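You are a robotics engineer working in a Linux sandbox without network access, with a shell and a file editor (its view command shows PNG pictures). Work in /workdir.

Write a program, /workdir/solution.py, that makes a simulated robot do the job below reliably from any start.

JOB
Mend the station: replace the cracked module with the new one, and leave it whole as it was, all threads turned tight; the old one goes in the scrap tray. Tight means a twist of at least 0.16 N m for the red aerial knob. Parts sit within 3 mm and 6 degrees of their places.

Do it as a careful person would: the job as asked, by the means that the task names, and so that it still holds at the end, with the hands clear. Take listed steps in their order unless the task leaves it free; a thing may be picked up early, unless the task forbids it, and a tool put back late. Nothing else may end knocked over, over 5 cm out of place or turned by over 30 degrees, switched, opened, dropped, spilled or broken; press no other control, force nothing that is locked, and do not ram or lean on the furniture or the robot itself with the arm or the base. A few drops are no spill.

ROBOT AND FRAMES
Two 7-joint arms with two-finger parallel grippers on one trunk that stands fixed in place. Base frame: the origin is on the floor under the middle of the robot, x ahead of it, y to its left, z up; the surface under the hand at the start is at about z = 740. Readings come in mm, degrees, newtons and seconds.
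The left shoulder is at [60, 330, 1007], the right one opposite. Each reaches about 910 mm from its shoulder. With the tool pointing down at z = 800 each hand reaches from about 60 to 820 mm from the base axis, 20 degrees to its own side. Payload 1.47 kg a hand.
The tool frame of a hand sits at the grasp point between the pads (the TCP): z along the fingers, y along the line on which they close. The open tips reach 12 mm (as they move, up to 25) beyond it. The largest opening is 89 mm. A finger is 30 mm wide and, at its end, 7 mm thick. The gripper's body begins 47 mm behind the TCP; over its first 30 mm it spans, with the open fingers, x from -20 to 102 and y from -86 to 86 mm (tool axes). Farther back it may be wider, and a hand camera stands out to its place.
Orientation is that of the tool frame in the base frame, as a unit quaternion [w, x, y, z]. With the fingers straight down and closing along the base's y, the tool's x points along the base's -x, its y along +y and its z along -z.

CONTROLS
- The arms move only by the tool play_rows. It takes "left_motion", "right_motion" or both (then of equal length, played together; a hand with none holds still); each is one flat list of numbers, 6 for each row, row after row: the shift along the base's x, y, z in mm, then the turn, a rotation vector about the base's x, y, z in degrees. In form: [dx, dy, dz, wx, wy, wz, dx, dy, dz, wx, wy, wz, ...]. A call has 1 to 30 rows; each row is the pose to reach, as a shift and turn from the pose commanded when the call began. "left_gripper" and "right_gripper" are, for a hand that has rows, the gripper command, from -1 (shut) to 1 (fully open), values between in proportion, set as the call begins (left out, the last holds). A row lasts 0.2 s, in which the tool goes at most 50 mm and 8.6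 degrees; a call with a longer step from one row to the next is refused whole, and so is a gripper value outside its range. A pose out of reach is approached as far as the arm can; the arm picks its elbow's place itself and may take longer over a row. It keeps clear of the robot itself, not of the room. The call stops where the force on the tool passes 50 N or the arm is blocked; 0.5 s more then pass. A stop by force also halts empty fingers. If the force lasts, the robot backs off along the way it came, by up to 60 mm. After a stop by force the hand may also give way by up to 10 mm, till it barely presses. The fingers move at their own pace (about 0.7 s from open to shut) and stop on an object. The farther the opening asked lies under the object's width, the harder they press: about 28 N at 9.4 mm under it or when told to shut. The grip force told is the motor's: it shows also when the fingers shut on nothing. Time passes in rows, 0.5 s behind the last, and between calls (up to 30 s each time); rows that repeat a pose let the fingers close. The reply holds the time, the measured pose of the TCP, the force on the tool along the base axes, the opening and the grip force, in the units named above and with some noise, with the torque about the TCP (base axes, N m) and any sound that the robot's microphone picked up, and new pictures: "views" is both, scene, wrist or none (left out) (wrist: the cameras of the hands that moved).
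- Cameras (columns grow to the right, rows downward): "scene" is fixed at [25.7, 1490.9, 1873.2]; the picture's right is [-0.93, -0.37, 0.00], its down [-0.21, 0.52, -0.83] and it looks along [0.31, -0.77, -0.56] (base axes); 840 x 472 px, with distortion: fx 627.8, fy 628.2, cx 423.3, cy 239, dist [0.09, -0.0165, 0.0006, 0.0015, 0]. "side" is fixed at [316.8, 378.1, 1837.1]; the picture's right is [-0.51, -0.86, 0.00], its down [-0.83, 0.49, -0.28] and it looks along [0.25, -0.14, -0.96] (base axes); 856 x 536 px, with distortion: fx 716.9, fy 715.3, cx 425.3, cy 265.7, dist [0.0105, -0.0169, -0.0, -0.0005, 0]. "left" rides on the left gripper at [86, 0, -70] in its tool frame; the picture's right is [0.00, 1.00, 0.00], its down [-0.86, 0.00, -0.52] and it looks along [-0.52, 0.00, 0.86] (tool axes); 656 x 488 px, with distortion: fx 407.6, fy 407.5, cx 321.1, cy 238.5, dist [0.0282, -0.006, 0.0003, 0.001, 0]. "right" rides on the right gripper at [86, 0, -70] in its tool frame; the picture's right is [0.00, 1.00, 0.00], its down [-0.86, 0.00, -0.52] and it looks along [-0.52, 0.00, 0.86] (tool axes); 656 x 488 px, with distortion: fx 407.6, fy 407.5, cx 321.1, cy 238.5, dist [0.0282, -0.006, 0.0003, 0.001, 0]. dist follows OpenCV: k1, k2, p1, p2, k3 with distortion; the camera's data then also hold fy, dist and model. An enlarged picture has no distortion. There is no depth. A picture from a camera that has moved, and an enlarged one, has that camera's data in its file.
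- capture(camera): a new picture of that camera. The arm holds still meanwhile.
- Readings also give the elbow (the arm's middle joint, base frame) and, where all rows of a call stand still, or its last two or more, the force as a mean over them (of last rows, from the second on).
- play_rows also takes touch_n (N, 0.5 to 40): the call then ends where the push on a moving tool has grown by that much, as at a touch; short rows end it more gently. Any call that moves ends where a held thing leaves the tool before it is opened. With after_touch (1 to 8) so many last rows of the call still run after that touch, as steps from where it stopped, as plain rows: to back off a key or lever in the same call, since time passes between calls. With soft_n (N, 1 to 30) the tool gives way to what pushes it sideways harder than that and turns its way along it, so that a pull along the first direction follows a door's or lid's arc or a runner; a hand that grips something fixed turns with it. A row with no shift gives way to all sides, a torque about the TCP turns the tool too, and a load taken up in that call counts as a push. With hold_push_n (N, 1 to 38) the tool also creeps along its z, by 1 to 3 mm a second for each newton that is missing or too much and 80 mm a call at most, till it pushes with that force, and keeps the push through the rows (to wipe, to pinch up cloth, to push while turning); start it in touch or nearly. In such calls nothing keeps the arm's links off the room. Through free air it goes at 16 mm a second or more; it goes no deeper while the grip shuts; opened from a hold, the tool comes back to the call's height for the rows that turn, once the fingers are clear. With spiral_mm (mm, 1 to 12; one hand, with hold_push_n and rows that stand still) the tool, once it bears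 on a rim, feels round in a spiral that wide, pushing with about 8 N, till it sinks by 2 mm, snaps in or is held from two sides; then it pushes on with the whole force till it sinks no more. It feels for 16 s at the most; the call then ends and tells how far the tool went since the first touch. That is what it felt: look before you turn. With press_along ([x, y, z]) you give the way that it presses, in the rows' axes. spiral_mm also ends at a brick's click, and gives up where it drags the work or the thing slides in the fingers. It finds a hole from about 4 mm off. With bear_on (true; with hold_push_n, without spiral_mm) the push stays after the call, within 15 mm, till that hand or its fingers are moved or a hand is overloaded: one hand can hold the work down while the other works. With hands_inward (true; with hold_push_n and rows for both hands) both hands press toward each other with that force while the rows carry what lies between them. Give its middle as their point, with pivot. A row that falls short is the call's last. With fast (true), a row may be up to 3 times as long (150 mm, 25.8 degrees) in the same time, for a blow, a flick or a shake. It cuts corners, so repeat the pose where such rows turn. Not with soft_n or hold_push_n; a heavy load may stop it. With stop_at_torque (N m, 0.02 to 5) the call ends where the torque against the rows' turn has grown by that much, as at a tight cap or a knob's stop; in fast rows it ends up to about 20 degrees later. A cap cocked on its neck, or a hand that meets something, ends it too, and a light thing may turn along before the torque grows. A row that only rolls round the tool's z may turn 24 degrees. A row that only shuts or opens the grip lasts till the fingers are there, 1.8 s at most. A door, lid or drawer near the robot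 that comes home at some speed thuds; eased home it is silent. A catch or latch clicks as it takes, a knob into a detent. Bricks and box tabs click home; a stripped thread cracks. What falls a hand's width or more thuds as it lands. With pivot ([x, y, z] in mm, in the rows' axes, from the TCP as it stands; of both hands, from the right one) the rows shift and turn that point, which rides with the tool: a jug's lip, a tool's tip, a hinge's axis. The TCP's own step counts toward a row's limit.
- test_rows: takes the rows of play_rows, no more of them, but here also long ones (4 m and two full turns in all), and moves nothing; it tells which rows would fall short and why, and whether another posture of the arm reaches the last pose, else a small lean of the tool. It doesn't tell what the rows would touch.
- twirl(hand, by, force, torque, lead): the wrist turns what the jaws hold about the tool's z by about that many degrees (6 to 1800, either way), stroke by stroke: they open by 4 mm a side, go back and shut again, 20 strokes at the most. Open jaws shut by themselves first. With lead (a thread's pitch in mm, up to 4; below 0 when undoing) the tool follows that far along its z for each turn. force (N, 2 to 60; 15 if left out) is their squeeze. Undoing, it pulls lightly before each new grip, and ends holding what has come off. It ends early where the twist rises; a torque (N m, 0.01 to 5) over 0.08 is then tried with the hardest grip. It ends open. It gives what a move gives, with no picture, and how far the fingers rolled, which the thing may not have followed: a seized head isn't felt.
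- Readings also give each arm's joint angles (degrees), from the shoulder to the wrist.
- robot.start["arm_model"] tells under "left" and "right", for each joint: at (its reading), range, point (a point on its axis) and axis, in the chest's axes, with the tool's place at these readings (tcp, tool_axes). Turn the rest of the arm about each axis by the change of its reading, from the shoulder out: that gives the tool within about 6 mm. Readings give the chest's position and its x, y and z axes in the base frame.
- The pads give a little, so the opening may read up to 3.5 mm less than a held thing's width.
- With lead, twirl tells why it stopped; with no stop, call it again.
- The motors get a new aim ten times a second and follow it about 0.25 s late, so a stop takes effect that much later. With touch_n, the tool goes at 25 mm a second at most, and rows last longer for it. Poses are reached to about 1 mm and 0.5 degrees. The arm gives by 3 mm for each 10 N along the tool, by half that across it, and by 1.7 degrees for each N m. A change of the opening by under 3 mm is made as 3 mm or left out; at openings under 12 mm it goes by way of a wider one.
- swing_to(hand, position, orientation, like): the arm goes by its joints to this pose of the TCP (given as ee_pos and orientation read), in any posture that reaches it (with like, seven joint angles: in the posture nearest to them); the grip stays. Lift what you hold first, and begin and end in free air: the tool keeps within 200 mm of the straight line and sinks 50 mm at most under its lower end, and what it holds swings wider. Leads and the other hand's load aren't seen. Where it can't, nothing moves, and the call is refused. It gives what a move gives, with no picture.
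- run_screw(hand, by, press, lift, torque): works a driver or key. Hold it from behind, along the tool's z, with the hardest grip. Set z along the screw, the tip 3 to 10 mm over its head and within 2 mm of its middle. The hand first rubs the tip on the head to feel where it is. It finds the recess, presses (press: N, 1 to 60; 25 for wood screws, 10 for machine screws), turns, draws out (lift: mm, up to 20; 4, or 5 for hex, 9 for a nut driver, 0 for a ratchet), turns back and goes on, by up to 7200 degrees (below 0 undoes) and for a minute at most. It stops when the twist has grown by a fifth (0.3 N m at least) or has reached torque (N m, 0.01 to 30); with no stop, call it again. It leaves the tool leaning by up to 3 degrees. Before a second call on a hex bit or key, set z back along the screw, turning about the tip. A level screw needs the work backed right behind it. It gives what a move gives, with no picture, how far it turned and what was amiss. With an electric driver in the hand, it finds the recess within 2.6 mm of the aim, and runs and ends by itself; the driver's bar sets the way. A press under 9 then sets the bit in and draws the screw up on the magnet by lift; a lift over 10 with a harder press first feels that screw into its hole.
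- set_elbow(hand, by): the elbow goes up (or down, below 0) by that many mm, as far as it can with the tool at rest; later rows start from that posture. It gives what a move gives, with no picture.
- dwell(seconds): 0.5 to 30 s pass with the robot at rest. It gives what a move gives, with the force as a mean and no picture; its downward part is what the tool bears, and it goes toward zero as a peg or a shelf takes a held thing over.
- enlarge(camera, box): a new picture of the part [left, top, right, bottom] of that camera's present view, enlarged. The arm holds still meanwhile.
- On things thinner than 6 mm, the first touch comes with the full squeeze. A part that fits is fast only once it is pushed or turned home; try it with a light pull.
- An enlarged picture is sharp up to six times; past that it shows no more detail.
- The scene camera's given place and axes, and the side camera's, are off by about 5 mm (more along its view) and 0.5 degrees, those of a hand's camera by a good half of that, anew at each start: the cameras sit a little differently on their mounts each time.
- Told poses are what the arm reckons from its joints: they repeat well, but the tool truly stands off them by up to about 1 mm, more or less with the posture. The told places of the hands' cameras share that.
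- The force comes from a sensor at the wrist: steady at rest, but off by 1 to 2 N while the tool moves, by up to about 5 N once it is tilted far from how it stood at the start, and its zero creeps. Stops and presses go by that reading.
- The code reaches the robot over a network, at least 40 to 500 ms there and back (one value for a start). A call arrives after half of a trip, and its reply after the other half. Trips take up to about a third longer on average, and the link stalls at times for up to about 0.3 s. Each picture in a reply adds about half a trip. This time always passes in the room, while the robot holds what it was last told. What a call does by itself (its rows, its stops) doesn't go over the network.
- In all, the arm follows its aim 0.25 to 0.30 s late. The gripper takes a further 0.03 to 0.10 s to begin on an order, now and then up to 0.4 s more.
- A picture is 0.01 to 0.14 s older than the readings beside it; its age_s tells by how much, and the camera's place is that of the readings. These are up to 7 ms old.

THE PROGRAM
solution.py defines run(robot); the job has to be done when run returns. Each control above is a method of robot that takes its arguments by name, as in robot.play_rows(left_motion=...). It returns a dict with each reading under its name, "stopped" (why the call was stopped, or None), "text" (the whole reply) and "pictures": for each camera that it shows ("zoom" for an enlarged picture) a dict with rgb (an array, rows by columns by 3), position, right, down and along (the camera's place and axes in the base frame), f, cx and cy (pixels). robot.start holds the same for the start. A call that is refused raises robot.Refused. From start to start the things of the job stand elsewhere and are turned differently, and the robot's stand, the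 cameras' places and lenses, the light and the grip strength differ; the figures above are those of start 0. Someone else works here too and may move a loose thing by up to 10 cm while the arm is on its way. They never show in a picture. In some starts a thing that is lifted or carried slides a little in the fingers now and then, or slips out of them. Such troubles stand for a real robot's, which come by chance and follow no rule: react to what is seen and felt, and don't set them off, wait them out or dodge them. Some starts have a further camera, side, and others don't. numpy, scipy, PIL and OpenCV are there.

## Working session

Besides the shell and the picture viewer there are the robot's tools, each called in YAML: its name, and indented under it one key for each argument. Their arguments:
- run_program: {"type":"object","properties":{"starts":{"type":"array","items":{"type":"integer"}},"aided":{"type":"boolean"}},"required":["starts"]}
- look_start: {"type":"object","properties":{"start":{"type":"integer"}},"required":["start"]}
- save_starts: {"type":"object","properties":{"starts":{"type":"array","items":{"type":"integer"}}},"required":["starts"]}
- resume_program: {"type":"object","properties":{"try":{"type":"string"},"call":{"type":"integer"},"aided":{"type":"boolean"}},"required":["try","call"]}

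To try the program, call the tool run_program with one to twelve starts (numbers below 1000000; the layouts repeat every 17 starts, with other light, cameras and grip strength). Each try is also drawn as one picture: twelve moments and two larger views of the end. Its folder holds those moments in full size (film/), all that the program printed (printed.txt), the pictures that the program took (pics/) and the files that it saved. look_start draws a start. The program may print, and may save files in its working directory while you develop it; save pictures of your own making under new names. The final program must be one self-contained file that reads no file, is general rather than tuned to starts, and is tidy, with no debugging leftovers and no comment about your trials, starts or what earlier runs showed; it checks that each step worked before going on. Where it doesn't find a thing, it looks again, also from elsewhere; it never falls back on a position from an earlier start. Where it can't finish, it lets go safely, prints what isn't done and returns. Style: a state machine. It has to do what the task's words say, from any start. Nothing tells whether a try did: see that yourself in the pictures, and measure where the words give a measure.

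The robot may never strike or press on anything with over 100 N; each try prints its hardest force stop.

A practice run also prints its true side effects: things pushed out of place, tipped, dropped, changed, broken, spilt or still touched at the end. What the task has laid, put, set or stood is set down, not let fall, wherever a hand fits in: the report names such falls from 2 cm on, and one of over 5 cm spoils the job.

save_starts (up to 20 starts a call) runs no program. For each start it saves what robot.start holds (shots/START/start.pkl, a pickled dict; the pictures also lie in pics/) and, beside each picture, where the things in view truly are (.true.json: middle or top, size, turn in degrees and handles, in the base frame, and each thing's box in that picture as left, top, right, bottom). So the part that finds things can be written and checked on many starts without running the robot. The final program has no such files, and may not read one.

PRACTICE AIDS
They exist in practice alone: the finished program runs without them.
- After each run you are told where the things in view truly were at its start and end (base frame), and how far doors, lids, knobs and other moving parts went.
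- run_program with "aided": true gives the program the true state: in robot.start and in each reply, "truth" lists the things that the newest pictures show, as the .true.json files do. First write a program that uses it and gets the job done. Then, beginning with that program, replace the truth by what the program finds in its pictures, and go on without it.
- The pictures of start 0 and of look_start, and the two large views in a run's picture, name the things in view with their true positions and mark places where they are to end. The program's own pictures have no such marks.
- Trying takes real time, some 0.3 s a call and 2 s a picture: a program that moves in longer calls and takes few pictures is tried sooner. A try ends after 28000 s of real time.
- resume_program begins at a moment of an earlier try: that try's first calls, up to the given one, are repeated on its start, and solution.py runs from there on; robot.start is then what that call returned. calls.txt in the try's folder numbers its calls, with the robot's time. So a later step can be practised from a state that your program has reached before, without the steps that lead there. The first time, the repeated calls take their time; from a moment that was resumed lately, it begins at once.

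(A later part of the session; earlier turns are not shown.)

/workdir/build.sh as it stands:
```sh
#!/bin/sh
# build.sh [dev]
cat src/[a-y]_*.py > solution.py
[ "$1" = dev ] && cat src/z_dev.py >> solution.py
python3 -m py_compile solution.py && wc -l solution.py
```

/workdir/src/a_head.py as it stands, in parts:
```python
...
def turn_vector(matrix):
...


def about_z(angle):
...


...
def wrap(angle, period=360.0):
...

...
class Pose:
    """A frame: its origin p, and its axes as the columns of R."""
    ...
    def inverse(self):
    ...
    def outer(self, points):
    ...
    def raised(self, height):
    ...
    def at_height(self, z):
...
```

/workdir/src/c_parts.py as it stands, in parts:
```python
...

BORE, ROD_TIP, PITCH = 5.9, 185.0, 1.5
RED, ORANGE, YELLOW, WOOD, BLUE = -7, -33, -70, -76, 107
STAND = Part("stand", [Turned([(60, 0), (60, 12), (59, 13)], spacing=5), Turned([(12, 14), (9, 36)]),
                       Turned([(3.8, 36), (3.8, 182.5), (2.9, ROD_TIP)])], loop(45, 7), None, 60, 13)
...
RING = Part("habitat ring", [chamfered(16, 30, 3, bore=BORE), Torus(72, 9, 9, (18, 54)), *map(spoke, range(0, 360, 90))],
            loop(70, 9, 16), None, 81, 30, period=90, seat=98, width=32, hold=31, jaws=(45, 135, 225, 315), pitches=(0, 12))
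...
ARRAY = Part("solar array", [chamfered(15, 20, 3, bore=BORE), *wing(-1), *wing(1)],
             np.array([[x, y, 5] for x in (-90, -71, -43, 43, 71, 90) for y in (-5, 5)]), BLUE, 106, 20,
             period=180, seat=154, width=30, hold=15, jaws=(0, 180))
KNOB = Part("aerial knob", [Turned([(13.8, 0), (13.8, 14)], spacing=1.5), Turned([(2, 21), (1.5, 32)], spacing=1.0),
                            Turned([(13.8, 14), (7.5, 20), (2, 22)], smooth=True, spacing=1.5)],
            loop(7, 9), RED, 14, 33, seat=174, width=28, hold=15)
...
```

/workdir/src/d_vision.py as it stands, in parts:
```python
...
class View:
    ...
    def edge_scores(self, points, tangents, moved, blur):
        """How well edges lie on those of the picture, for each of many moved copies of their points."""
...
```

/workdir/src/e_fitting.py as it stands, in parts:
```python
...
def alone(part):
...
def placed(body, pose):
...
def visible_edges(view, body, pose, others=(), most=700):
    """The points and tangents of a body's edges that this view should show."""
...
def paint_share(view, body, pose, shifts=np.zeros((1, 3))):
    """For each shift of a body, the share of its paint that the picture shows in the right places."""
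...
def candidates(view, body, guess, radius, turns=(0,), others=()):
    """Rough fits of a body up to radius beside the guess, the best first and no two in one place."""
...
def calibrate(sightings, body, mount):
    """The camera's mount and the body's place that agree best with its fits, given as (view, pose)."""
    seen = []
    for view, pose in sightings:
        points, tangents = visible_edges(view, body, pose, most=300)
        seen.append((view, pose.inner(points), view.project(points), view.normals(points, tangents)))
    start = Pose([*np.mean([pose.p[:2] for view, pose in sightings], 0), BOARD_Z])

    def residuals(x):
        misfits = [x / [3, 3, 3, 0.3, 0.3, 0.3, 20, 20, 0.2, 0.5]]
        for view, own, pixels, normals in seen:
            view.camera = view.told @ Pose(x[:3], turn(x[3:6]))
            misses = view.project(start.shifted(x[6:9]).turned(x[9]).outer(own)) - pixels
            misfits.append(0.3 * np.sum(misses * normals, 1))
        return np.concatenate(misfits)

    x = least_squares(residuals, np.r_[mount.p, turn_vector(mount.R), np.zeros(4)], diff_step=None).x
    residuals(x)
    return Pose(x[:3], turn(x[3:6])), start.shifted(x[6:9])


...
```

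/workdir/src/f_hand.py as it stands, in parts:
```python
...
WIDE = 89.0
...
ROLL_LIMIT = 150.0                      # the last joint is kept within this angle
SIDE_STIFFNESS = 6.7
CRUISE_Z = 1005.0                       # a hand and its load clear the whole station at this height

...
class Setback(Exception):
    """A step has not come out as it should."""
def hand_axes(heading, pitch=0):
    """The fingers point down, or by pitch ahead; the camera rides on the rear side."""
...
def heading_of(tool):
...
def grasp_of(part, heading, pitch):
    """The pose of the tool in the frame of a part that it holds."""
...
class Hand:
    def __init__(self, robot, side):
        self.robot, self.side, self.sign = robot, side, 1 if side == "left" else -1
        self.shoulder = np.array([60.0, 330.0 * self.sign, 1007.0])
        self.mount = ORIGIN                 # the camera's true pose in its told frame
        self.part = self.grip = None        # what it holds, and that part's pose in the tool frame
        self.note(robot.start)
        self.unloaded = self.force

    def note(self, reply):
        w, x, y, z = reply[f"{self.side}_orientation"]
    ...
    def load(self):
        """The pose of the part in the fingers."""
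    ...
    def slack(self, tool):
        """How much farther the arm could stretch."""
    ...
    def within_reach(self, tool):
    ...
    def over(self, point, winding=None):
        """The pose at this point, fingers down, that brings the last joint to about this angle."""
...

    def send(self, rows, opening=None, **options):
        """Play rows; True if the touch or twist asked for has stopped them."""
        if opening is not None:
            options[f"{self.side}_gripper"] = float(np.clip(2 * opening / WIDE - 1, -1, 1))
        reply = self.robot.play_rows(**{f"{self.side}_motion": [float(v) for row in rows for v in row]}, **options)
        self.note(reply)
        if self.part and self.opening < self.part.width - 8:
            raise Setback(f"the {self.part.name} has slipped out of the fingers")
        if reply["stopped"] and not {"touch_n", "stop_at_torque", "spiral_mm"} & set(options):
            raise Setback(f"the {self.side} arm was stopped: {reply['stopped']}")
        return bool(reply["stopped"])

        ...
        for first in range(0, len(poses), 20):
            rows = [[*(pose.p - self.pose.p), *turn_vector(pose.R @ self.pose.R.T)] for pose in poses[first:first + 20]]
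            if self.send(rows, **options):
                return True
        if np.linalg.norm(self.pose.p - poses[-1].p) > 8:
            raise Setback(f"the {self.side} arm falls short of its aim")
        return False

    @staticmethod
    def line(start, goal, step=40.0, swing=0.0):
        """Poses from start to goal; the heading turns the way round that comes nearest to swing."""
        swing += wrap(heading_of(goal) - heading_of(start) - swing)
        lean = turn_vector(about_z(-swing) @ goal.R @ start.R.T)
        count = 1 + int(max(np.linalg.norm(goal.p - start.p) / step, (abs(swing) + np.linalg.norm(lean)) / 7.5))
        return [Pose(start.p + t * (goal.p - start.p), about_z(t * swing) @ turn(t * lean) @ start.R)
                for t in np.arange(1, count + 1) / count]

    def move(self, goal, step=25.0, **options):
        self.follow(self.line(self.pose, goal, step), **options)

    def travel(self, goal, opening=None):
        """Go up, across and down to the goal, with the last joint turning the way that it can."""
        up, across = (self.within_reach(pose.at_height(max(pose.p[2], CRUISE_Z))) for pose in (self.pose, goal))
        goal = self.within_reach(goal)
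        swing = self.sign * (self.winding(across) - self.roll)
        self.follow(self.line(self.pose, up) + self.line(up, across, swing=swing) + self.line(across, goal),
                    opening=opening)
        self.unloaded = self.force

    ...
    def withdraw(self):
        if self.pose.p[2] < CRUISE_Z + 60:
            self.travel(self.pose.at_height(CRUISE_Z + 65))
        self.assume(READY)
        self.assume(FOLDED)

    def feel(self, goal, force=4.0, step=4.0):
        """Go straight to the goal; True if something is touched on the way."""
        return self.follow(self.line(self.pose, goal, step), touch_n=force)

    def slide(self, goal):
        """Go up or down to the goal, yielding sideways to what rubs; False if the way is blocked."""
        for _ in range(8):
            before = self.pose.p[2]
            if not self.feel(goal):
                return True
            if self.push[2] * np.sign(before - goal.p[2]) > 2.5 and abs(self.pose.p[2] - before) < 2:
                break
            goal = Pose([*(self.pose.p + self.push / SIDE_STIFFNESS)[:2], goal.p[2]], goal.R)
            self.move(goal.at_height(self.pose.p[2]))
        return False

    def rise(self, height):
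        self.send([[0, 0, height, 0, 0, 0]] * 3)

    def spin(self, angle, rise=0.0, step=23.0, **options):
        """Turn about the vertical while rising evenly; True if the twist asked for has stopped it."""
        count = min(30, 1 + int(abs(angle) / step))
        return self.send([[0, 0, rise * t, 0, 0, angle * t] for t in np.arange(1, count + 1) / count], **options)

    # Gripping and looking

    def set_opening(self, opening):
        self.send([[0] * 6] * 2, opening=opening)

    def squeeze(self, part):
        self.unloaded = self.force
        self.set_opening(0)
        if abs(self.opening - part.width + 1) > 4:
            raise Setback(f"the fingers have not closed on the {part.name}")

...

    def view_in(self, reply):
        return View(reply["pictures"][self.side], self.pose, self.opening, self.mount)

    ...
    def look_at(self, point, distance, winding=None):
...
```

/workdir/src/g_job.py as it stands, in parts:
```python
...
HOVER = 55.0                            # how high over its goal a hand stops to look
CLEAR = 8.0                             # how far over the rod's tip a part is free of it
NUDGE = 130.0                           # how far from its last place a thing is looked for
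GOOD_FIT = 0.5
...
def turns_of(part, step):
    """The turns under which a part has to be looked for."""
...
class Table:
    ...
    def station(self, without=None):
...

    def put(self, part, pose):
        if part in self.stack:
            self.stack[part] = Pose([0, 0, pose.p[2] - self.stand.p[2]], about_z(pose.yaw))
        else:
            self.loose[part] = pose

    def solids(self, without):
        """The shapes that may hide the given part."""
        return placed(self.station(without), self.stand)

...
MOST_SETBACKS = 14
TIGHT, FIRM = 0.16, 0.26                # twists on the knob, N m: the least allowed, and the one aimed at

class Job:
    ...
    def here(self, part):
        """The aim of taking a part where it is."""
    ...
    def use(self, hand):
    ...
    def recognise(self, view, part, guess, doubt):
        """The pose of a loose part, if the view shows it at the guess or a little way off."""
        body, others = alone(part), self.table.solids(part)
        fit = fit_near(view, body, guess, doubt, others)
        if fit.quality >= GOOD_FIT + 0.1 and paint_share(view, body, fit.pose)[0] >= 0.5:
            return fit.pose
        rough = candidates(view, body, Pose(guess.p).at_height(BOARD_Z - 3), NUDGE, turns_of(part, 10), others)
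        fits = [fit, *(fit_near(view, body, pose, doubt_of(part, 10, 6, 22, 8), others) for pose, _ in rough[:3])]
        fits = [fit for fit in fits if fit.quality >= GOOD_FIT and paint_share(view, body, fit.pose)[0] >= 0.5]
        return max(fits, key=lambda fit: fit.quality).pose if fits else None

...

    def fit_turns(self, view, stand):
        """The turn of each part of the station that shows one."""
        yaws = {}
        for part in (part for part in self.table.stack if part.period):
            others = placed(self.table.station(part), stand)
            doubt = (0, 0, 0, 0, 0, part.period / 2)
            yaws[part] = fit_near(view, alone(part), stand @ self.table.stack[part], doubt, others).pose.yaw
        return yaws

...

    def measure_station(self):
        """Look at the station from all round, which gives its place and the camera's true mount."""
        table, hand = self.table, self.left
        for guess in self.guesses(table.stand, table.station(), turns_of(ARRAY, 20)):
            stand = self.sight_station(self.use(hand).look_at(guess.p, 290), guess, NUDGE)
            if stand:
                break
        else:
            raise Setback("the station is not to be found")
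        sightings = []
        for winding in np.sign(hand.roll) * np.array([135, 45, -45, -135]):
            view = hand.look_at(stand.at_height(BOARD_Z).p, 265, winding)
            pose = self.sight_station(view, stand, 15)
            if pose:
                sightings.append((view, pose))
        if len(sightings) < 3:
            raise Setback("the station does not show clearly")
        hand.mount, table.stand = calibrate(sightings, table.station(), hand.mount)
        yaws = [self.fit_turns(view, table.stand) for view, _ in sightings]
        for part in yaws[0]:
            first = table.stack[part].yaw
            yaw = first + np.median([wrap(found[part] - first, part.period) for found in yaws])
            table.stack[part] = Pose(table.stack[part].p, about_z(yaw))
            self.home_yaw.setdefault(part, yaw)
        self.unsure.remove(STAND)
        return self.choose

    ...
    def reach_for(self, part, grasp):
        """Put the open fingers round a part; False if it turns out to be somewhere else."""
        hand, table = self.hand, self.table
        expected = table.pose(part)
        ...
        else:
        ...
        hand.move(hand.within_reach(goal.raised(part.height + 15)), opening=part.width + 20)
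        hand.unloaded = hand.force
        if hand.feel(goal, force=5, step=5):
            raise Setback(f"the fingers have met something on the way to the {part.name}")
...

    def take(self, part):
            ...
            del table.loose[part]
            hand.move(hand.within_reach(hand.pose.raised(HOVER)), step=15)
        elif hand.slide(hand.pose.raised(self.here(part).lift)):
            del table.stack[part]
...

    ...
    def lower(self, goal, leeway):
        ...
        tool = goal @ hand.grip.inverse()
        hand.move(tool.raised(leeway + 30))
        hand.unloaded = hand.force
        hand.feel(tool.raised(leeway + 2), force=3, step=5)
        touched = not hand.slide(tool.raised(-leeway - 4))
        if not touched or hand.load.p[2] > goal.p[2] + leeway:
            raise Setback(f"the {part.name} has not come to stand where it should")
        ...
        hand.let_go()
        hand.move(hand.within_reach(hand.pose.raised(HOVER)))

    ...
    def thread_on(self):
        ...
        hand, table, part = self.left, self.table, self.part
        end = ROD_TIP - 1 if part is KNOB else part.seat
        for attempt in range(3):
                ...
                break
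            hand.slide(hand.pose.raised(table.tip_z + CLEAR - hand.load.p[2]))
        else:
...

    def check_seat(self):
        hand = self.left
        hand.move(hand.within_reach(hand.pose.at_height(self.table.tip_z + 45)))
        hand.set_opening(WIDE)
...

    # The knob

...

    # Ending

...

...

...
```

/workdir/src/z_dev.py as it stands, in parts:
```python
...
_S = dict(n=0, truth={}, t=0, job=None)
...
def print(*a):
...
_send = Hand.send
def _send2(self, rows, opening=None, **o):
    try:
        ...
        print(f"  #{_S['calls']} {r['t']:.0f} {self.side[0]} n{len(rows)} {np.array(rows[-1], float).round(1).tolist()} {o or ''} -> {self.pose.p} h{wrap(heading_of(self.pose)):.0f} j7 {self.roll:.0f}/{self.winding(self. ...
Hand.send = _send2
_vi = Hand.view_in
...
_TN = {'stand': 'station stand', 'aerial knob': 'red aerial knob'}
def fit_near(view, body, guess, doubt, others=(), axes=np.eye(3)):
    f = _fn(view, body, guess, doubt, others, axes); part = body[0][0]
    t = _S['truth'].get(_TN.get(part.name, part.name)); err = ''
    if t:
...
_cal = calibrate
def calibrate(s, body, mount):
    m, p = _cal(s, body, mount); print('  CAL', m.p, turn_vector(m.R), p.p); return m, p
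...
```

```bash
cd /workdir && python3 - <<'EOF'
p='src/f_hand.py';s=open(p).read()
a=s.index('    def send(self');b=s.index('    @staticmethod\n    def line')
s=s[:a]+'''    def send(self, poses, opening=None, **options):
        """Play one call of rows; True if the touch or twist asked for has stopped it."""
        rows = [[*(pose.p - self.aim.p), *turn_vector(pose.R @ self.aim.R.T)] for pose in poses]
        if opening is not None:
            options[f"{self.side}_gripper"] = float(np.clip(2 * opening / WIDE - 1, -1, 1))
        reply = self.robot.play_rows(**{f"{self.side}_motion": np.ravel(rows).tolist()}, **options)
        self.note(reply)
        self.aim = self.pose if reply["stopped"] or self.miss(poses[-1]) > 6 else poses[-1]
        if self.part and self.opening < self.part.width - 8:
            raise Setback(f"the {self.part.name} has slipped out of the fingers")
        if reply["stopped"] and "asked" not in reply["stopped"]:
            raise Setback(f"the {self.side} arm was {reply['stopped']}")
        return bool(reply["stopped"])

    def miss(self, goal):
        return np.linalg.norm(self.pose.p - goal.p) + np.linalg.norm(turn_vector(self.pose.R @ goal.R.T))

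    def follow(self, poses, **options):
        for first in range(0, len(poses), 30):
            batch = poses[first:first + 30]
            if self.send(batch, **options):
                return True
            if self.miss(batch[-1]) > 6 and self.send(self.line(self.aim, batch[-1], 20), **options):
                return True
            if self.miss(batch[-1]) > 6:
                raise Setback(f"the {self.side} arm falls short of its aim")
        return False

'''+s[b:]
s=s.replace('''        self.note(robot.start)
        self.unloaded = self.force
''','''        self.note(robot.start)
        self.aim = self.pose                # the pose last commanded
        self.unloaded = self.force
''')
s=s.replace("self.follow(self.line(self.pose, goal, step), **options)","self.follow(self.line(self.aim, goal, step), **options)")
s=s.replace("for pose in (self.pose, goal))","for pose in (self.aim, goal))")
s=s.replace("self.follow(self.line(self.pose, up) +","self.follow(self.line(self.aim, up) +")
s=s.replace('''        self.note(reply)
        if reply["stopped"]:
            raise Setback(f"the {self.side} arm was stopped: {reply['stopped']}")''','''        self.note(reply)
        self.aim = self.pose if reply["stopped"] else pose
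        if reply["stopped"]:
            raise Setback(f"the {self.side} arm was {reply['stopped']}")''')
s=s.replace("self.travel(self.pose.at_height(CRUISE_Z + 65))","self.travel(self.aim.at_height(CRUISE_Z + 65))")
a=s.index('    def feel(self');b=s.index('    def view_in')
s=s[:a]+'''    def feel(self, goal, force=4.0, step=4.0):
        """Go straight to the goal; True if something is touched on the way."""
        return self.follow(self.line(self.aim, goal, step), touch_n=force)

    def slide(self, height):
        """Go straight up or down to this height, yielding to what rubs; False if the way is blocked."""
        stalls = 0
        while stalls < 2:
            before = self.pose.p[2]
            if not self.feel(self.aim.at_height(height)):
                return True
            stalls += abs(self.pose.p[2] - before) < 2
        return False

    def spin(self, start, angle, rise=0.0, step=23.0, **options):
        """From a pose close by, turn about the vertical and rise evenly; True if a twist has stopped it."""
        steps = np.linspace(0, 1, min(28, 2 + int(abs(angle) / step)))
        return self.send([self.aim, *(start.turned(angle * t).raised(rise * t) for t in steps)], **options)

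    # Gripping and looking

    def set_opening(self, opening):
        self.send([self.aim] * 2, opening=opening)

    def squeeze(self, part):
        self.set_opening(0)
        if abs(self.opening - part.width + 1) > 4:
            raise Setback(f"the fingers have not closed on the {part.name}")

    def let_go(self):
        self.part = self.grip = None
        self.set_opening(self.opening + 16)

'''+s[b:]
s=s.replace("SIDE_STIFFNESS = 6.7\n","")
open(p,'w').write(s)

p='src/e_fitting.py';s=open(p).read()
s=s.replace('''def calibrate(''','''def best_turn(view, part, pose, others):
    """The pose of a part, turned about its axis as the view shows it best."""
    def score(turned):
        points, tangents = visible_edges(view, alone(part), turned, others, most=200)
        edges = view.edge_scores(points, tangents, points[None], 2.0)[0] if len(points) >= 20 else 0.0
        return edges * (0.2 + paint_share(view, alone(part), turned)[0])

    return max((pose.turned(angle) for angle in np.arange(0, part.period, 3)), key=score)


def calibrate(''')
s=s.replace(", diff_step=None","")
open(p,'w').write(s)

p='src/g_job.py';s=open(p).read()
a=s.index('    def fit_turns');b=s.index('    def measure_station')
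s=s[:a]+'''    def fit_seated(self, view, part, stand, doubt=(0.5, 0.5, 2, 0, 0, 5)):
        """The fit of one part of the station."""
        others = placed(self.table.station(part), stand)
        return fit_near(view, alone(part), stand @ self.table.stack[part], doubt, others)

    def sight_station(self, view, guess):
        """The stand's pose if this view shows it near the guess; the turns of its parts are noted."""
        table, before = self.table, dict(self.table.stack)
        turns = turns_of(ARRAY, 20) if ARRAY in table.stack else [0]
        for pose, _ in candidates(view, table.station(), guess.at_height(BOARD_Z), NUDGE, turns)[:2]:
            stand = fit_near(view, table.station(ARRAY), Pose(pose.p), (8, 8, 6, 0.5, 0.5, 0)).pose
            for part in (part for part in reversed(before) if part.period):
                turned = best_turn(view, part, stand @ before[part], placed(table.station(part), stand))
                table.set_yaw(part, turned.yaw)
                table.set_yaw(part, self.fit_seated(view, part, stand).pose.yaw)
            fit = fit_near(view, table.station(), stand, (2, 2, 2, 0.5, 0.5, 0))
            if fit.quality >= GOOD_FIT:
                return fit.pose
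            table.stack = dict(before)
        return None

'''+s[b:]
s=s.replace("look_at(guess.p, 290), guess, NUDGE)","look_at(guess.p, 290), guess)")
s=s.replace('''            pose = self.sight_station(view, stand, 15)
            if pose:
                sightings.append((view, pose))''','''            fit = fit_near(view, table.station(), stand, (12, 12, 3, 0.5, 0.5, 0))
            if fit.quality >= GOOD_FIT:
                sightings.append((view, fit.pose))''')
s=s.replace('''        yaws = [self.fit_turns(view, table.stand) for view, _ in sightings]
        for part in yaws[0]:
            first = table.stack[part].yaw
            yaw = first + np.median([wrap(found[part] - first, part.period) for found in yaws])
            table.stack[part] = Pose(table.stack[part].p, about_z(yaw))
            self.home_yaw.setdefault(part, yaw)
''','''        for part in (part for part in table.stack if part.period):
            yaw = table.stack[part].yaw
            yaw += np.median([wrap(self.fit_seated(view, part, table.stand).pose.yaw - yaw) for view, _ in sightings])
            table.set_yaw(part, yaw)
            self.home_yaw.setdefault(part, yaw)
''')
a=s.index('    def put(self');b=s.index('    def solids')
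s=s[:a]+'''    def set_yaw(self, part, yaw):
        self.stack[part] = Pose(self.stack[part].p, about_z(yaw))

'''+s[b:]
s=s.replace('''        hand.unloaded = hand.force
        if hand.feel(goal, force=5, step=5):''','''        if hand.feel(goal, force=3, step=5):''')
s=s.replace("hand.move(hand.within_reach(hand.pose.raised(HOVER)), step=15)","hand.move(hand.within_reach(hand.aim.raised(HOVER)), step=15)")
s=s.replace("elif hand.slide(hand.pose.raised(self.here(part).lift)):","elif hand.slide(hand.aim.p[2] + self.here(part).lift):")
s=s.replace('''        hand.move(tool.raised(leeway + 30))
        hand.unloaded = hand.force
        hand.feel(tool.raised(leeway + 2), force=3, step=5)
        touched = not hand.slide(tool.raised(-leeway - 4))
''','''        hand.move(tool.raised(leeway + 30))
        touched = hand.feel(tool.raised(-leeway - 4), force=3)
        if hand.load.p[2] > goal.p[2] + leeway:
            touched = hand.feel(tool.raised(-leeway - 4), force=3)
''')
s=s.replace("hand.move(hand.within_reach(hand.pose.raised(HOVER)))","hand.move(hand.within_reach(hand.aim.raised(HOVER)))")
s=s.replace('''            hand.unloaded = hand.force
            hand.slide(tool.raised(end - 4))''','''            hand.slide(tool.p[2] + end - 4)''')
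s=s.replace("hand.slide(hand.pose.raised(table.tip_z + CLEAR - hand.load.p[2]))","hand.slide(tool.p[2] + ROD_TIP + CLEAR)")
s=s.replace("hand.move(hand.within_reach(hand.pose.at_height(self.table.tip_z + 45)))","hand.move(hand.within_reach(hand.aim.at_height(self.table.tip_z + 45)))")
a=s.index('    # The knob');b=s.index('    # Ending')
s=s[:a]+'''    # The knob.  The stand is loose, so the hand presses it down while it turns.

    def at_knob(self):
        """The pose of the hand round the knob, at its present heading."""
        return Pose((self.table.pose(KNOB) @ grasp_of(KNOB, 0, 0)).p, hand_axes(heading_of(self.left.aim)))

    def grip_knob(self, winding):
        """Open, turn the hand back to this winding, and take a new grip."""
        hand = self.left
        hand.spin(self.at_knob(), winding - hand.roll, opening=KNOB.width + 12)
        hand.squeeze(KNOB)

    def turn_knob(self, angle, **options):
        """Turn the knob in the fingers, following its thread; True if it has come tight."""
        hand, stack = self.left, self.table.stack
        start, roll, height = self.at_knob(), hand.roll, stack[KNOB].p[2]
        rise = np.clip(height + PITCH * angle / 360, KNOB.seat, THREAD_END) - height
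        stopped = hand.spin(start.raised(-BEARING), angle, rise, **options)
        turned = hand.roll - roll + wrap(heading_of(hand.pose) - heading_of(start) - hand.roll + roll)
        stack[KNOB] = Pose(np.clip(height + PITCH * turned / 360, KNOB.seat, THREAD_END) * UP)
        return stopped

    def knob_lifts(self):
        """Pull lightly at the knob in the fingers; True if it comes up."""
        hand, start = self.left, self.at_knob()
        hand.move(start)
        if hand.feel(start.raised(6), force=2, step=1.5):
            hand.move(start)
            return False
        return True

    def reach_for_knob(self, winding):
        hand = self.use(self.left)
        place = self.table.pose(KNOB)
        self.reach_for(KNOB, grasp_of(KNOB, heading_of(hand.over(place.p, winding)) - place.yaw, 0))

    def unscrew(self):
        hand, stack = self.left, self.table.stack
        self.reach_for_knob(-ROLL_LIMIT + 10)
        for _ in range(13):
            self.grip_knob(-ROLL_LIMIT)
            self.turn_knob(STROKE)
            if stack[KNOB].p[2] >= THREAD_END and self.knob_lifts():
                break
        else:
            raise Setback("the knob does not come off")
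        del stack[KNOB]
        hand.part, hand.grip = KNOB, grasp_of(KNOB, 0, 0).inverse()
        hand.move(hand.aim.raised(CLEAR))
        return self.park

    def start_thread(self):
        """Turn the knob, pressed lightly on the rod's tip, until the thread has caught it."""
        hand, stack = self.left, self.table.stack
        for _ in range(3):
            start = hand.aim.raised(-BEARING)
            hand.spin(start, -STROKE, -PITCH * STROKE / 360)
            hand.move(hand.aim.raised(BEARING))
            if hand.feel(hand.aim.raised(6), force=2, step=1.5):
                stack[KNOB] = Pose((THREAD_END - PITCH * STROKE / 360) * UP)
                hand.let_go()
                return self.turn_home
            hand.spin(hand.aim, STROKE)
            hand.slide(hand.aim.p[2] - 12)
        raise Setback("the knob's thread does not catch")

    def screw_on(self):
        self.reach_for_knob(ROLL_LIMIT - 10)
        return self.turn_home

    def turn_home(self):
        for _ in range(13):
            self.grip_knob(ROLL_LIMIT)
            nearly = self.table.stack[KNOB].p[2] < KNOB.seat + 2.5
            if self.turn_knob(-STROKE, step=12 if nearly else 23, stop_at_torque=0.08):
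                return self.tighten
        raise Setback("the knob does not come home")

    def tighten(self):
        """Turn on in small steps until the twist is well over what is asked."""
        hand = self.left
        self.table.stack[KNOB] = Pose(KNOB.seat * UP)
        self.grip_knob(max(hand.roll, -60))
        start, twists = self.at_knob().raised(-BEARING), []
        while len(twists) < 25 and max(twists, default=0) < FIRM:
            hand.send([start.turned(-3 * len(twists) - 3)] * 3)
            twists.append(hand.twist)
            if len(twists) > 4 and TIGHT + 0.03 < twists[-1] < twists[-4] + 0.01:
                break
        self.tight = max(twists) > TIGHT + 0.03
        if not self.tight:
            return self.turn_home
        print(f"The knob is turned to {max(twists):.2f} N m")
        hand.let_go()
        return self.check_seat

'''+s[b:]
s=s.replace('''TIGHT, FIRM = 0.16''','''STROKE = 305.0                          # how far the knob is turned with one grip
BEARING = 2.5                           # how far the hand gives under the push on the knob
TIGHT, FIRM = 0.16''')
s=s.replace("end = ROD_TIP - 1 if part is KNOB","end = THREAD_END if part is KNOB")
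open(p,'w').write(s)
p='src/c_parts.py';s=open(p).read()
s=s.replace("BORE, ROD_TIP, PITCH = 5.9, 185.0, 1.5","BORE, ROD_TIP, THREAD_END, PITCH = 5.9, 185.0, 183.7, 1.5")
open(p,'w').write(s)

p='src/z_dev.py';s=open(p).read()
a=s.index('def _send2');b=s.index('Hand.send = ')
s=s[:a]+'''def _send2(self, poses, opening=None, **o):
    try:
        return _send(self, poses, opening, **o)
    finally:
        r = _S['reply']; e = [l[:110] for l in r['text'].split('\\n') if not l.startswith(('left_', 'right_', 'chest', 't:', 'left joints', 'right joints', 'stopped', 'truth'))]
        f = lambda v: ' '.join(f'{x:.1f}' for x in v); st = r['stopped'] or ''
        print(f"  #{_S['calls']} {self.side[0]}{len(poses)} {' '.join(f'{k[:5]}{v}' for k, v in o.items())} @{f(self.pose.p)} e {f(self.pose.p - poses[-1].p)} h{wrap(heading_of(self.pose)):.0f} j{self.roll:.0f} s{self.slack(self.pose):.0f} w{self.opening} P {f(self.push)} T{self.twist} {'TOUCH' if 'changed by as much' in st else st[:110]} {e or ''}")
'''+s[b:]
a=s.index('    t = _S[\'truth\'].get');b=s.index('    return f\n_cal')
s=s[:a]+'''    t = _S['truth'].get(_TN.get(part.name, part.name)); err = ''; F = lambda v: ' '.join(f'{x:.1f}' for x in v)
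    if t:
        c = f.pose.outer((92.5 if part is STAND else 13.25 if part is RING else part.height / 2) * UP)
        err = f"| T {F(c - t['centre'])} y{wrap(f.pose.yaw - t['yaw'], part.period or 360):.1f} l{t.get('tilt')}"
    print(f"    fit v{view.n} {part.name.split()[0]}{len(body)} q{f.quality:.2f} p{paint_share(view, body, f.pose)[0]:.1f} @{F(f.pose.p)} y{f.pose.yaw:.1f} l{f.pose.lean:.1f} mv {F((f.pose.p - guess.p) @ axes)} r {F(turn_vector(f.pose.R @ guess.R.T) @ axes)} {err}")
'''+s[b:]
open(p,'w').write(s)
EOF
./build.sh dev
```

```text
1462 solution.py
```

run_program:
  starts: [0,1]
  aided: true

```text
start 0: the program ran to its end; ended at 562 s after 228 calls; force stops 0; side effects: none; picture: runs/018_start0/film.png
truly, at the start (base frame, mm): station stand middle [615.0, 272.0, 840.0], turned -93.0 degrees; engine module middle [615.0, 272.0, 795.0], turned -93.0 degrees; new module middle [461.0, 126.0, 768.0], turned -102.0 degrees; habitat ring middle [615.0, 272.0, 860.0], turned -93.0 degrees; crew module middle [615.0, 272.0, 889.0], turned -93.0 degrees; solar array middle [615.0, 272.0, 912.0], turned -93.0 degrees; red aerial knob middle [615.0, 272.0, 938.0], turned -93.0 degrees; cracked module middle [615.0, 272.0, 826.0], turned -93.0 degrees; scrap tray top [569.0, -28.0, 752.0], turned -89.0 degrees
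truly, at the end (base frame, mm): station stand middle [619.0, 270.0, 840.0], turned -90.0 degrees; engine module middle [619.0, 270.0, 795.0], turned -91.0 degrees; new module middle [618.0, 270.0, 826.0], turned -107.0 degrees; habitat ring middle [618.0, 270.0, 859.0], turned -98.0 degrees; crew module middle [618.0, 270.0, 889.0], turned -90.0 degrees; solar array middle [618.0, 269.0, 912.0], turned -98.0 degrees; red aerial knob middle [619.0, 270.0, 938.0], turned 113.0 degrees; cracked module middle [571.0, -29.0, 772.0], turned -86.0 degrees; scrap tray top [569.0, -29.0, 752.0], turned -90.0 degrees
The knob is turned to 0.27 N m
The station is mended
END robot time 561.8 real 588.3916811943054 calls 228

start 1: the program ran to its end; ended at 163 s after 60 calls; force stops 0; side effects: st wings is still touched; picture: runs/018_start1/film.png
truly, at the start (base frame, mm): station stand middle [561.0, 235.0, 840.0], turned -134.0 degrees; engine module middle [561.0, 235.0, 795.0], turned -134.0 degrees; new module middle [567.0, -20.0, 768.0], turned 91.0 degrees; habitat ring middle [561.0, 235.0, 859.0], turned -134.0 degrees; crew module middle [561.0, 235.0, 889.0], turned -134.0 degrees; solar array middle [561.0, 235.0, 912.0], turned -134.0 degrees; red aerial knob middle [561.0, 235.0, 938.0], turned -134.0 degrees; cracked module middle [561.0, 235.0, 826.0], turned -134.0 degrees; scrap tray top [566.0, -143.0, 752.0], turned -91.0 degrees; scrap tray middle [566.0, -143.0, 761.0], turned -91.0 degrees
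truly, at the end (base frame, mm): station stand middle [561.0, 235.0, 840.0], turned -134.0 degrees; engine module middle [561.0, 235.0, 795.0], turned -134.0 degrees; new module middle [567.0, -20.0, 768.0], turned 91.0 degrees; habitat ring middle [561.0, 235.0, 859.0], turned -134.0 degrees; crew module middle [561.0, 235.0, 889.0], turned -134.0 degrees; solar array middle [560.0, 235.0, 950.0], turned -134.0 degrees; red aerial knob middle [536.0, 416.0, 764.0], turned 122.0 degrees; cracked module middle [561.0, 235.0, 826.0], turned -134.0 degrees; scrap tray top [566.0, -143.0, 752.0], turned -91.0 degrees; station board middle [605.0, 146.0, 744.0], turned -91.0 degrees; station leaflet middle [885.0, 200.0, 873.0], turned -90.0 degrees; scrap tray middle [566.0, -143.0, 761.0], turned -91.0 degrees
Setback in park: there is no room to put the solar array down
ABORT
END robot time 162.6 real 189.70851969718933 calls 60
```

```bash
cd /workdir; sed 's/  */ /g' runs/018_start0/log.txt | awk '/== measure/,/== park aerial/' | grep -v '^ view' | cut -c1-150 | awk 'NR<4 || /CAL/ || NR>16' | head -70
```

```text
== measure_station t=11 call 2
 #3 l10 @621.3 267.7 1037.5 e 0.3 -0.3 -0.5 h-52 j148 s87 w88.9 P 0.2 0.3 0.5 T0.0 
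 fit v3 stand6 q0.59 p0.5 @617.0 266.4 748.1 y0.0 l0.3 mv 0.2 -0.4 0.1 r -0.2 -0.2 0.0 | T 1.7 -5.3 0.6 y93.0 l0
 CAL [ 1.27 -2.2 -1.21] [0.18 0.06 0.02] [615.9 270.46 748. ]
 fit v5 habitat1 q0.84 p0.9 @615.8 270.4 845.8 y87.3 l0.0 mv -0.1 -0.1 -0.2 r 0.0 0.0 -0.1 | T 0.8 -1.6 -1.0 y0.3 l0
 fit v6 habitat1 q0.79 p0.9 @616.1 270.5 846.1 y87.5 l0.0 mv 0.2 0.0 0.1 r 0.0 0.0 0.1 | T 1.1 -1.5 -0.7 y0.5 l0
 fit v7 habitat1 q0.80 p0.8 @615.8 270.5 845.8 y87.2 l0.0 mv -0.1 0.1 -0.2 r 0.0 0.0 -0.2 | T 0.8 -1.5 -0.9 y0.2 l0
 fit v4 solar1 q0.75 p1.0 @615.9 270.5 902.3 y87.4 l0.0 mv -0.0 0.1 0.3 r 0.0 0.0 0.0 | T 0.9 -1.5 0.3 y0.4 l0
 fit v5 solar1 q0.69 p0.7 @615.9 270.4 902.2 y87.3 l0.0 mv -0.0 -0.0 0.2 r 0.0 0.0 -0.0 | T 0.9 -1.6 0.2 y0.3 l0
 fit v6 solar1 q0.74 p0.5 @616.1 270.4 902.6 y87.4 l0.0 mv 0.2 -0.0 0.6 r 0.0 0.0 -0.0 | T 1.1 -1.6 0.6 y0.4 l0
 fit v7 solar1 q0.71 p1.0 @615.8 270.5 902.3 y87.3 l0.0 mv -0.1 0.0 0.3 r 0.0 0.0 -0.0 | T 0.8 -1.5 0.3 y0.3 l0
== find_part new module t=37 call 12
 #13 l10 @466.9 120.4 898.5 e -0.4 -0.2 0.5 h18 j-92 s243 w88.9 P 0.3 0.1 0.6 T0.01 
 fit v8 new1 q0.72 p1.0 @461.3 124.2 748.7 y-0.0 l0.1 mv -5.9 3.6 0.7 r -0.1 -0.1 -0.0 | T 0.3 -1.8 0.7 y102.0 l0
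== find_part scrap tray t=47 call 14
 #15 l11 @564.4 -31.4 897.4 e 0.1 -0.2 -0.6 h10 j-104 s88 w88.9 P 0.0 0.3 -0.5 T0.02 
 fit v9 scrap1 q0.84 p1.0 @571.0 -30.2 746.5 y89.7 l2.9 mv 6.7 1.0 -1.5 r -1.2 2.7 -0.3 | T 2.6 -1.9 -1.5 y-1.3 l0
== unscrew aerial knob t=51 call 16
 #17 l12 @616.0 270.5 1003.3 e 0.1 0.0 -0.7 h34 j-108 s108 w88.9 P -0.2 -0.2 -0.2 T0.0 
 fit v10 stand7 q0.72 p0.7 @616.1 270.6 748.0 y0.0 l0.0 mv 0.2 0.1 0.0 r 0.0 0.0 0.0 | T 1.1 -1.4 0.5 y93.0 l0
 #19 l1 @615.8 269.9 996.4 e -0.1 -0.6 -0.6 h34 j-107 s112 w47.9 P -0.1 0.1 0.3 T0.0 
 #20 l10 touch3 @616.1 269.9 948.5 e 0.2 -0.6 -0.5 h34 j-105 s131 w47.9 P 0.1 0.0 0.1 T0.01 
 #21 l4 @616.1 270.1 948.9 e 0.2 -0.4 -0.1 h-11 j-148 s131 w39.9 P -0.2 0.0 0.4 T0.0 
 #22 l2 @616.1 271.1 948.7 e 0.2 0.6 -0.3 h-11 j-148 s131 w27.6 P 0.5 2.4 0.6 T0.0 
 #23 l16 @615.1 267.9 949.6 e -0.8 -2.6 1.8 h-66 j134 s131 w27.6 P -3.7 -1.1 4.9 T-0.02 
 #24 l15 @616.3 270.3 949.6 e 0.4 -0.2 -0.7 h10 j-129 s129 w39.5 P 0.4 -0.2 0.3 T0.0 
 #25 l2 @616.4 269.7 949.9 e 0.5 -0.8 -0.4 h10 j-128 s129 w27.6 P 0.0 -1.2 0.2 T-0.01 
 #26 l16 @616.2 267.6 950.8 e 0.3 -2.9 1.8 h-45 j154 s129 w27.6 P 0.5 -3.4 3.2 T0.02 
 #27 l16 @616.2 270.2 951.2 e 0.3 -0.3 -0.3 h11 j-128 s129 w39.5 P 0.2 0.3 0.3 T0.0 
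 #28 l2 @616.6 268.6 951.5 e 0.7 -1.9 -0.0 h11 j-127 s129 w28.0 P 1.5 -2.7 0.3 T0.01 
 #29 l16 @616.2 266.8 952.4 e 0.3 -3.7 2.1 h-44 j154 s129 w27.6 P 0.8 -3.8 2.5 T-0.01 
 #30 l16 @616.3 270.8 953.0 e 0.4 0.3 0.2 h12 j-127 s129 w39.9 P 0.0 0.3 0.1 T0.0 
 #31 l2 @616.5 268.9 952.9 e 0.6 -1.6 0.1 h12 j-127 s129 w28.0 P 1.6 -2.4 0.3 T0.0 
 #32 l16 @616.6 266.7 953.6 e 0.7 -3.8 2.0 h-43 j155 s128 w28.0 P 1.1 -3.6 2.2 T-0.02 
 #33 l16 @616.3 269.5 953.7 e 0.4 -1.0 -0.4 h12 j-127 s128 w39.9 P 0.2 -0.4 0.4 T0.0 
 #34 l2 @616.8 268.8 954.1 e 0.9 -1.7 0.0 h12 j-127 s128 w28.0 P 2.6 -2.6 0.3 T0.0 
 #35 l16 @616.6 266.9 954.9 e 0.7 -3.6 2.0 h-43 j155 s128 w28.0 P 0.9 -4.0 2.8 T-0.02 
 #36 l16 @615.9 270.0 955.4 e -0.0 -0.5 0.0 h12 j-127 s127 w39.9 P 0.1 0.0 0.5 T-0.01 
 #37 l2 @616.5 268.4 955.7 e 0.6 -2.1 0.3 h12 j-127 s128 w27.6 P 1.7 -2.5 0.2 T0.0 
 #38 l16 @616.3 267.2 956.7 e 0.4 -3.3 2.6 h-43 j155 s128 w27.6 P 1.5 -3.7 3.1 T-0.01 
 #39 l16 @615.8 270.4 956.6 e -0.1 -0.1 -0.0 h12 j-127 s127 w39.5 P 0.0 0.2 0.1 T0.0 
 #40 l2 @616.0 268.4 957.0 e 0.1 -2.1 0.4 h12 j-127 s128 w27.3 P 2.3 -2.8 0.5 T-0.02 
 #41 l16 @616.5 266.7 957.7 e 0.6 -3.8 2.3 h-43 j155 s127 w27.3 P -0.2 -4.0 3.1 T-0.01 
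 #42 l16 @615.8 269.7 957.6 e -0.1 -0.8 -0.3 h12 j-128 s127 w39.2 P 0.3 -0.1 0.1 T0.0 
 #43 l2 @616.4 268.1 958.5 e 0.5 -2.4 0.6 h12 j-127 s127 w27.3 P 1.7 -2.7 0.2 T0.02 
 #44 l16 @616.4 267.3 958.3 e 0.5 -3.2 2.1 h-43 j155 s127 w27.3 P -0.8 -3.2 2.9 T0.0 
 #45 l1 @616.1 268.0 958.4 e 0.2 -2.5 -0.3 h-43 j155 s127 w27.3 P 0.2 -3.2 0.3 T0.0 
 #46 l5 touch2 @616.5 270.2 965.0 e 0.6 -0.3 0.3 h-43 j154 s124 w27.3 P 0.3 0.0 0.1 T-0.01 
 #47 l1 @616.2 270.0 972.4 e 0.3 -0.5 -0.3 h-43 j154 s121 w27.3 P 0.2 0.0 0.1 T-0.01 
== park aerial knob t=148 call 47
```

```bash
cd /workdir && sed 's/  */ /g' runs/018_start0/log.txt | awk '/== take_off solar/,0' | grep -E '^==|fit' | cut -c1-150
```

```text
== take_off solar array t=161 call 53
 fit v12 stand6 q0.56 p0.3 @616.3 266.4 748.0 y0.0 l0.0 mv 0.4 -4.1 0.0 r 0.0 0.0 0.0 | T 0.3 -0.6 0.5 y86.0 l0
== park solar array t=175 call 59
 fit v13 solar1 q0.53 p0.5 @564.3 535.7 795.4 y91.1 l9.1 mv 1.4 -0.7 3.4 r 2.1 8.9 -3.9 | T -0.4 -0.9 -3.7 y-2.9 l0
== take_off crew module t=187 call 65
 fit v14 stand5 q0.67 p0.6 @616.8 266.2 748.0 y0.0 l0.0 mv 0.5 -0.2 0.0 r 0.0 0.0 0.0 | T 0.8 -0.8 0.5 y86.0 l0
== park crew module t=202 call 71
 fit v15 crew1 q0.95 p1.0 @505.3 353.4 798.7 y74.8 l0.1 mv -0.2 0.4 -0.1 r 0.1 0.1 0.0 | T 1.3 -0.6 0.7 y84.8 l0
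== take_off habitat ring t=214 call 77
 fit v16 stand4 q0.70 p0.4 @616.8 266.4 748.0 y0.0 l0.0 mv 0.5 0.0 0.0 r 0.0 0.0 0.0 | T 0.8 -0.6 0.5 y86.0 l0
== park habitat ring t=231 call 83
 fit v17 habitat1 q0.80 p0.8 @446.3 -260.4 793.3 y87.9 l0.2 mv 0.2 1.3 7.5 r 0.1 -0.2 -0.6 | T 0.3 -1.4 -0.4 y-0.1 l0
== take_off cracked module t=246 call 89
 fit v18 stand3 q0.83 p1.0 @616.6 266.0 748.0 y0.0 l0.0 mv 0.3 -0.4 0.0 r 0.0 0.0 0.0 | T 0.6 -1.0 0.5 y86.0 l0
== scrap cracked module t=267 call 96
 fit v19 cracked1 q0.95 p1.0 @572.9 -29.4 836.1 y0.0 l0.2 mv -0.4 0.9 0.0 r -0.1 0.2 -0.0 | T 0.9 -1.5 0.1 y86.0 l0
 fit v19 scrap1 q0.94 p0.7 @569.9 -31.2 747.3 y90.6 l0.7 mv -1.1 -1.0 0.8 r 1.8 -2.3 0.9 | T 1.0 -3.3 -0.7 y-0.4 l0
== fetch_for_rod new module t=280 call 102
 fit v20 new1 q0.91 p1.0 @461.6 125.0 748.5 y-0.0 l0.1 mv 0.3 0.8 -0.2 r 0.0 0.2 0.0 | T 0.6 -1.0 0.5 y102.0 l0
== thread_on new module t=294 call 108
 fit v21 new1 q0.93 p1.0 @616.0 266.3 957.9 y0.3 l0.2 mv -0.0 0.3 0.2 r 0.0 0.3 -0.0 | T 1.0 -0.7 -0.1 y102.3 l0
 fit v21 stand2 q0.81 p0.0 @616.6 265.9 748.0 y0.0 l0.0 mv 0.3 -0.5 0.0 r 0.0 0.0 0.0 | T 0.6 -1.1 0.5 y86.0 l0
== check_seat new module t=313 call 116
 fit v22 stand3 q0.67 p0.2 @616.6 265.7 748.0 y0.0 l0.0 mv 0.3 -0.7 0.0 r 0.0 0.0 0.0 | T 0.6 -1.3 0.5 y86.0 l0
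== fetch_for_rod habitat ring t=316 call 119
 fit v23 habitat1 q0.89 p1.0 @444.9 -260.1 739.9 y87.3 l0.1 mv -0.0 0.1 0.0 r -0.1 -0.0 0.1 | T 0.9 -1.1 -0.8 y0.3 l0
== thread_on habitat ring t=332 call 125
 fit v24 habitat1 q0.84 p0.8 @616.5 266.0 955.2 y87.4 l0.1 mv 0.2 1.4 2.4 r -0.0 -0.1 -0.1 | T 0.5 -1.1 -0.6 y0.4 l0
 fit v24 stand3 q0.67 p0.9 @616.4 266.1 748.0 y0.0 l0.0 mv 0.1 -0.3 0.0 r 0.0 0.0 0.0 | T 0.4 -0.9 0.5 y86.0 l0
== check_seat habitat ring t=350 call 132
 fit v25 stand4 q0.82 p1.0 @616.0 266.2 748.0 y0.0 l0.0 mv -0.3 -0.2 0.0 r 0.0 0.0 0.0 | T 0.0 -0.8 0.5 y86.0 l0
== fetch_for_rod crew module t=353 call 135
 fit v26 crew1 q0.86 p1.0 @505.3 353.6 748.5 y74.8 l0.1 mv 0.3 -0.1 0.3 r -0.0 -0.1 0.0 | T 1.3 -0.4 0.5 y84.8 l0
== thread_on crew module t=368 call 141
 fit v27 crew1 q0.93 p1.0 @617.6 267.1 960.1 y-0.1 l0.3 mv 1.2 0.7 -1.8 r 0.4 -0.0 0.0 | T 0.6 -1.0 0.1 y84.9 l0
 fit v27 stand4 q0.79 p1.0 @616.1 266.3 748.0 y0.0 l0.0 mv -0.2 -0.1 0.0 r 0.0 0.0 0.0 | T 0.1 -0.7 0.5 y86.0 l0
== check_seat crew module t=383 call 148
 fit v28 stand5 q0.79 p0.9 @616.5 266.4 748.0 y0.0 l0.0 mv 0.2 0.0 0.0 r 0.0 0.0 0.0 | T 0.5 -0.6 0.5 y86.0 l0
== fetch_for_rod solar array t=386 call 151
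 fit v29 solar1 q0.83 p0.6 @567.1 535.1 748.5 y91.5 l0.1 mv 1.8 0.1 2.5 r -0.1 0.1 4.1 | T 1.1 -0.9 0.5 y0.5 l0
== thread_on solar array t=400 call 157
 fit v30 solar1 q0.80 p0.7 @616.4 266.5 958.2 y87.3 l0.6 mv 0.7 0.9 -0.4 r -0.4 -0.1 0.0 | T 0.3 -0.5 0.2 y0.3 l1
== check_seat solar array t=413 call 164
 fit v31 stand6 q0.77 p0.5 @616.4 266.4 748.0 y0.0 l0.0 mv 0.1 0.0 0.0 r 0.0 0.0 0.0 | T 0.4 -0.6 0.5 y86.0 l0
== fetch_for_rod aerial knob t=416 call 167
 fit v32 aerial1 q0.77 p1.0 @670.0 446.1 748.3 y-88.1 l1.0 mv -0.1 0.7 0.3 r 0.9 0.5 0.0 | T 1.2 -1.1 0.8 y132.9 l0
== thread_on aerial knob t=429 call 173
 fit v33 aerial1 q0.66 p1.0 @616.3 265.8 957.6 y-91.2 l0.4 mv -0.6 0.3 0.1 r -0.1 0.1 -0.0 | T 1.4 -1.3 0.1 y132.8 l1
 fit v33 stand6 q0.75 p0.2 @616.4 266.1 748.0 y0.0 l0.0 mv 0.1 -0.3 0.0 r 0.0 0.0 0.0 | T 0.4 -0.9 0.5 y86.0 l0
== start_thread aerial knob t=437 call 177
== turn_home aerial knob t=445 call 181
== tighten aerial knob t=521 call 202
== check_seat aerial knob t=551 call 222
 fit v34 stand7 q0.61 p0.6 @619.2 268.5 748.0 y0.0 l0.0 mv 3.0 2.2 0.0 r 0.0 0.0 0.0 | T 0.2 -1.5 0.5 y90.0 l0
== inspect aerial knob t=554 call 225
== retire aerial knob t=554 call 225
```

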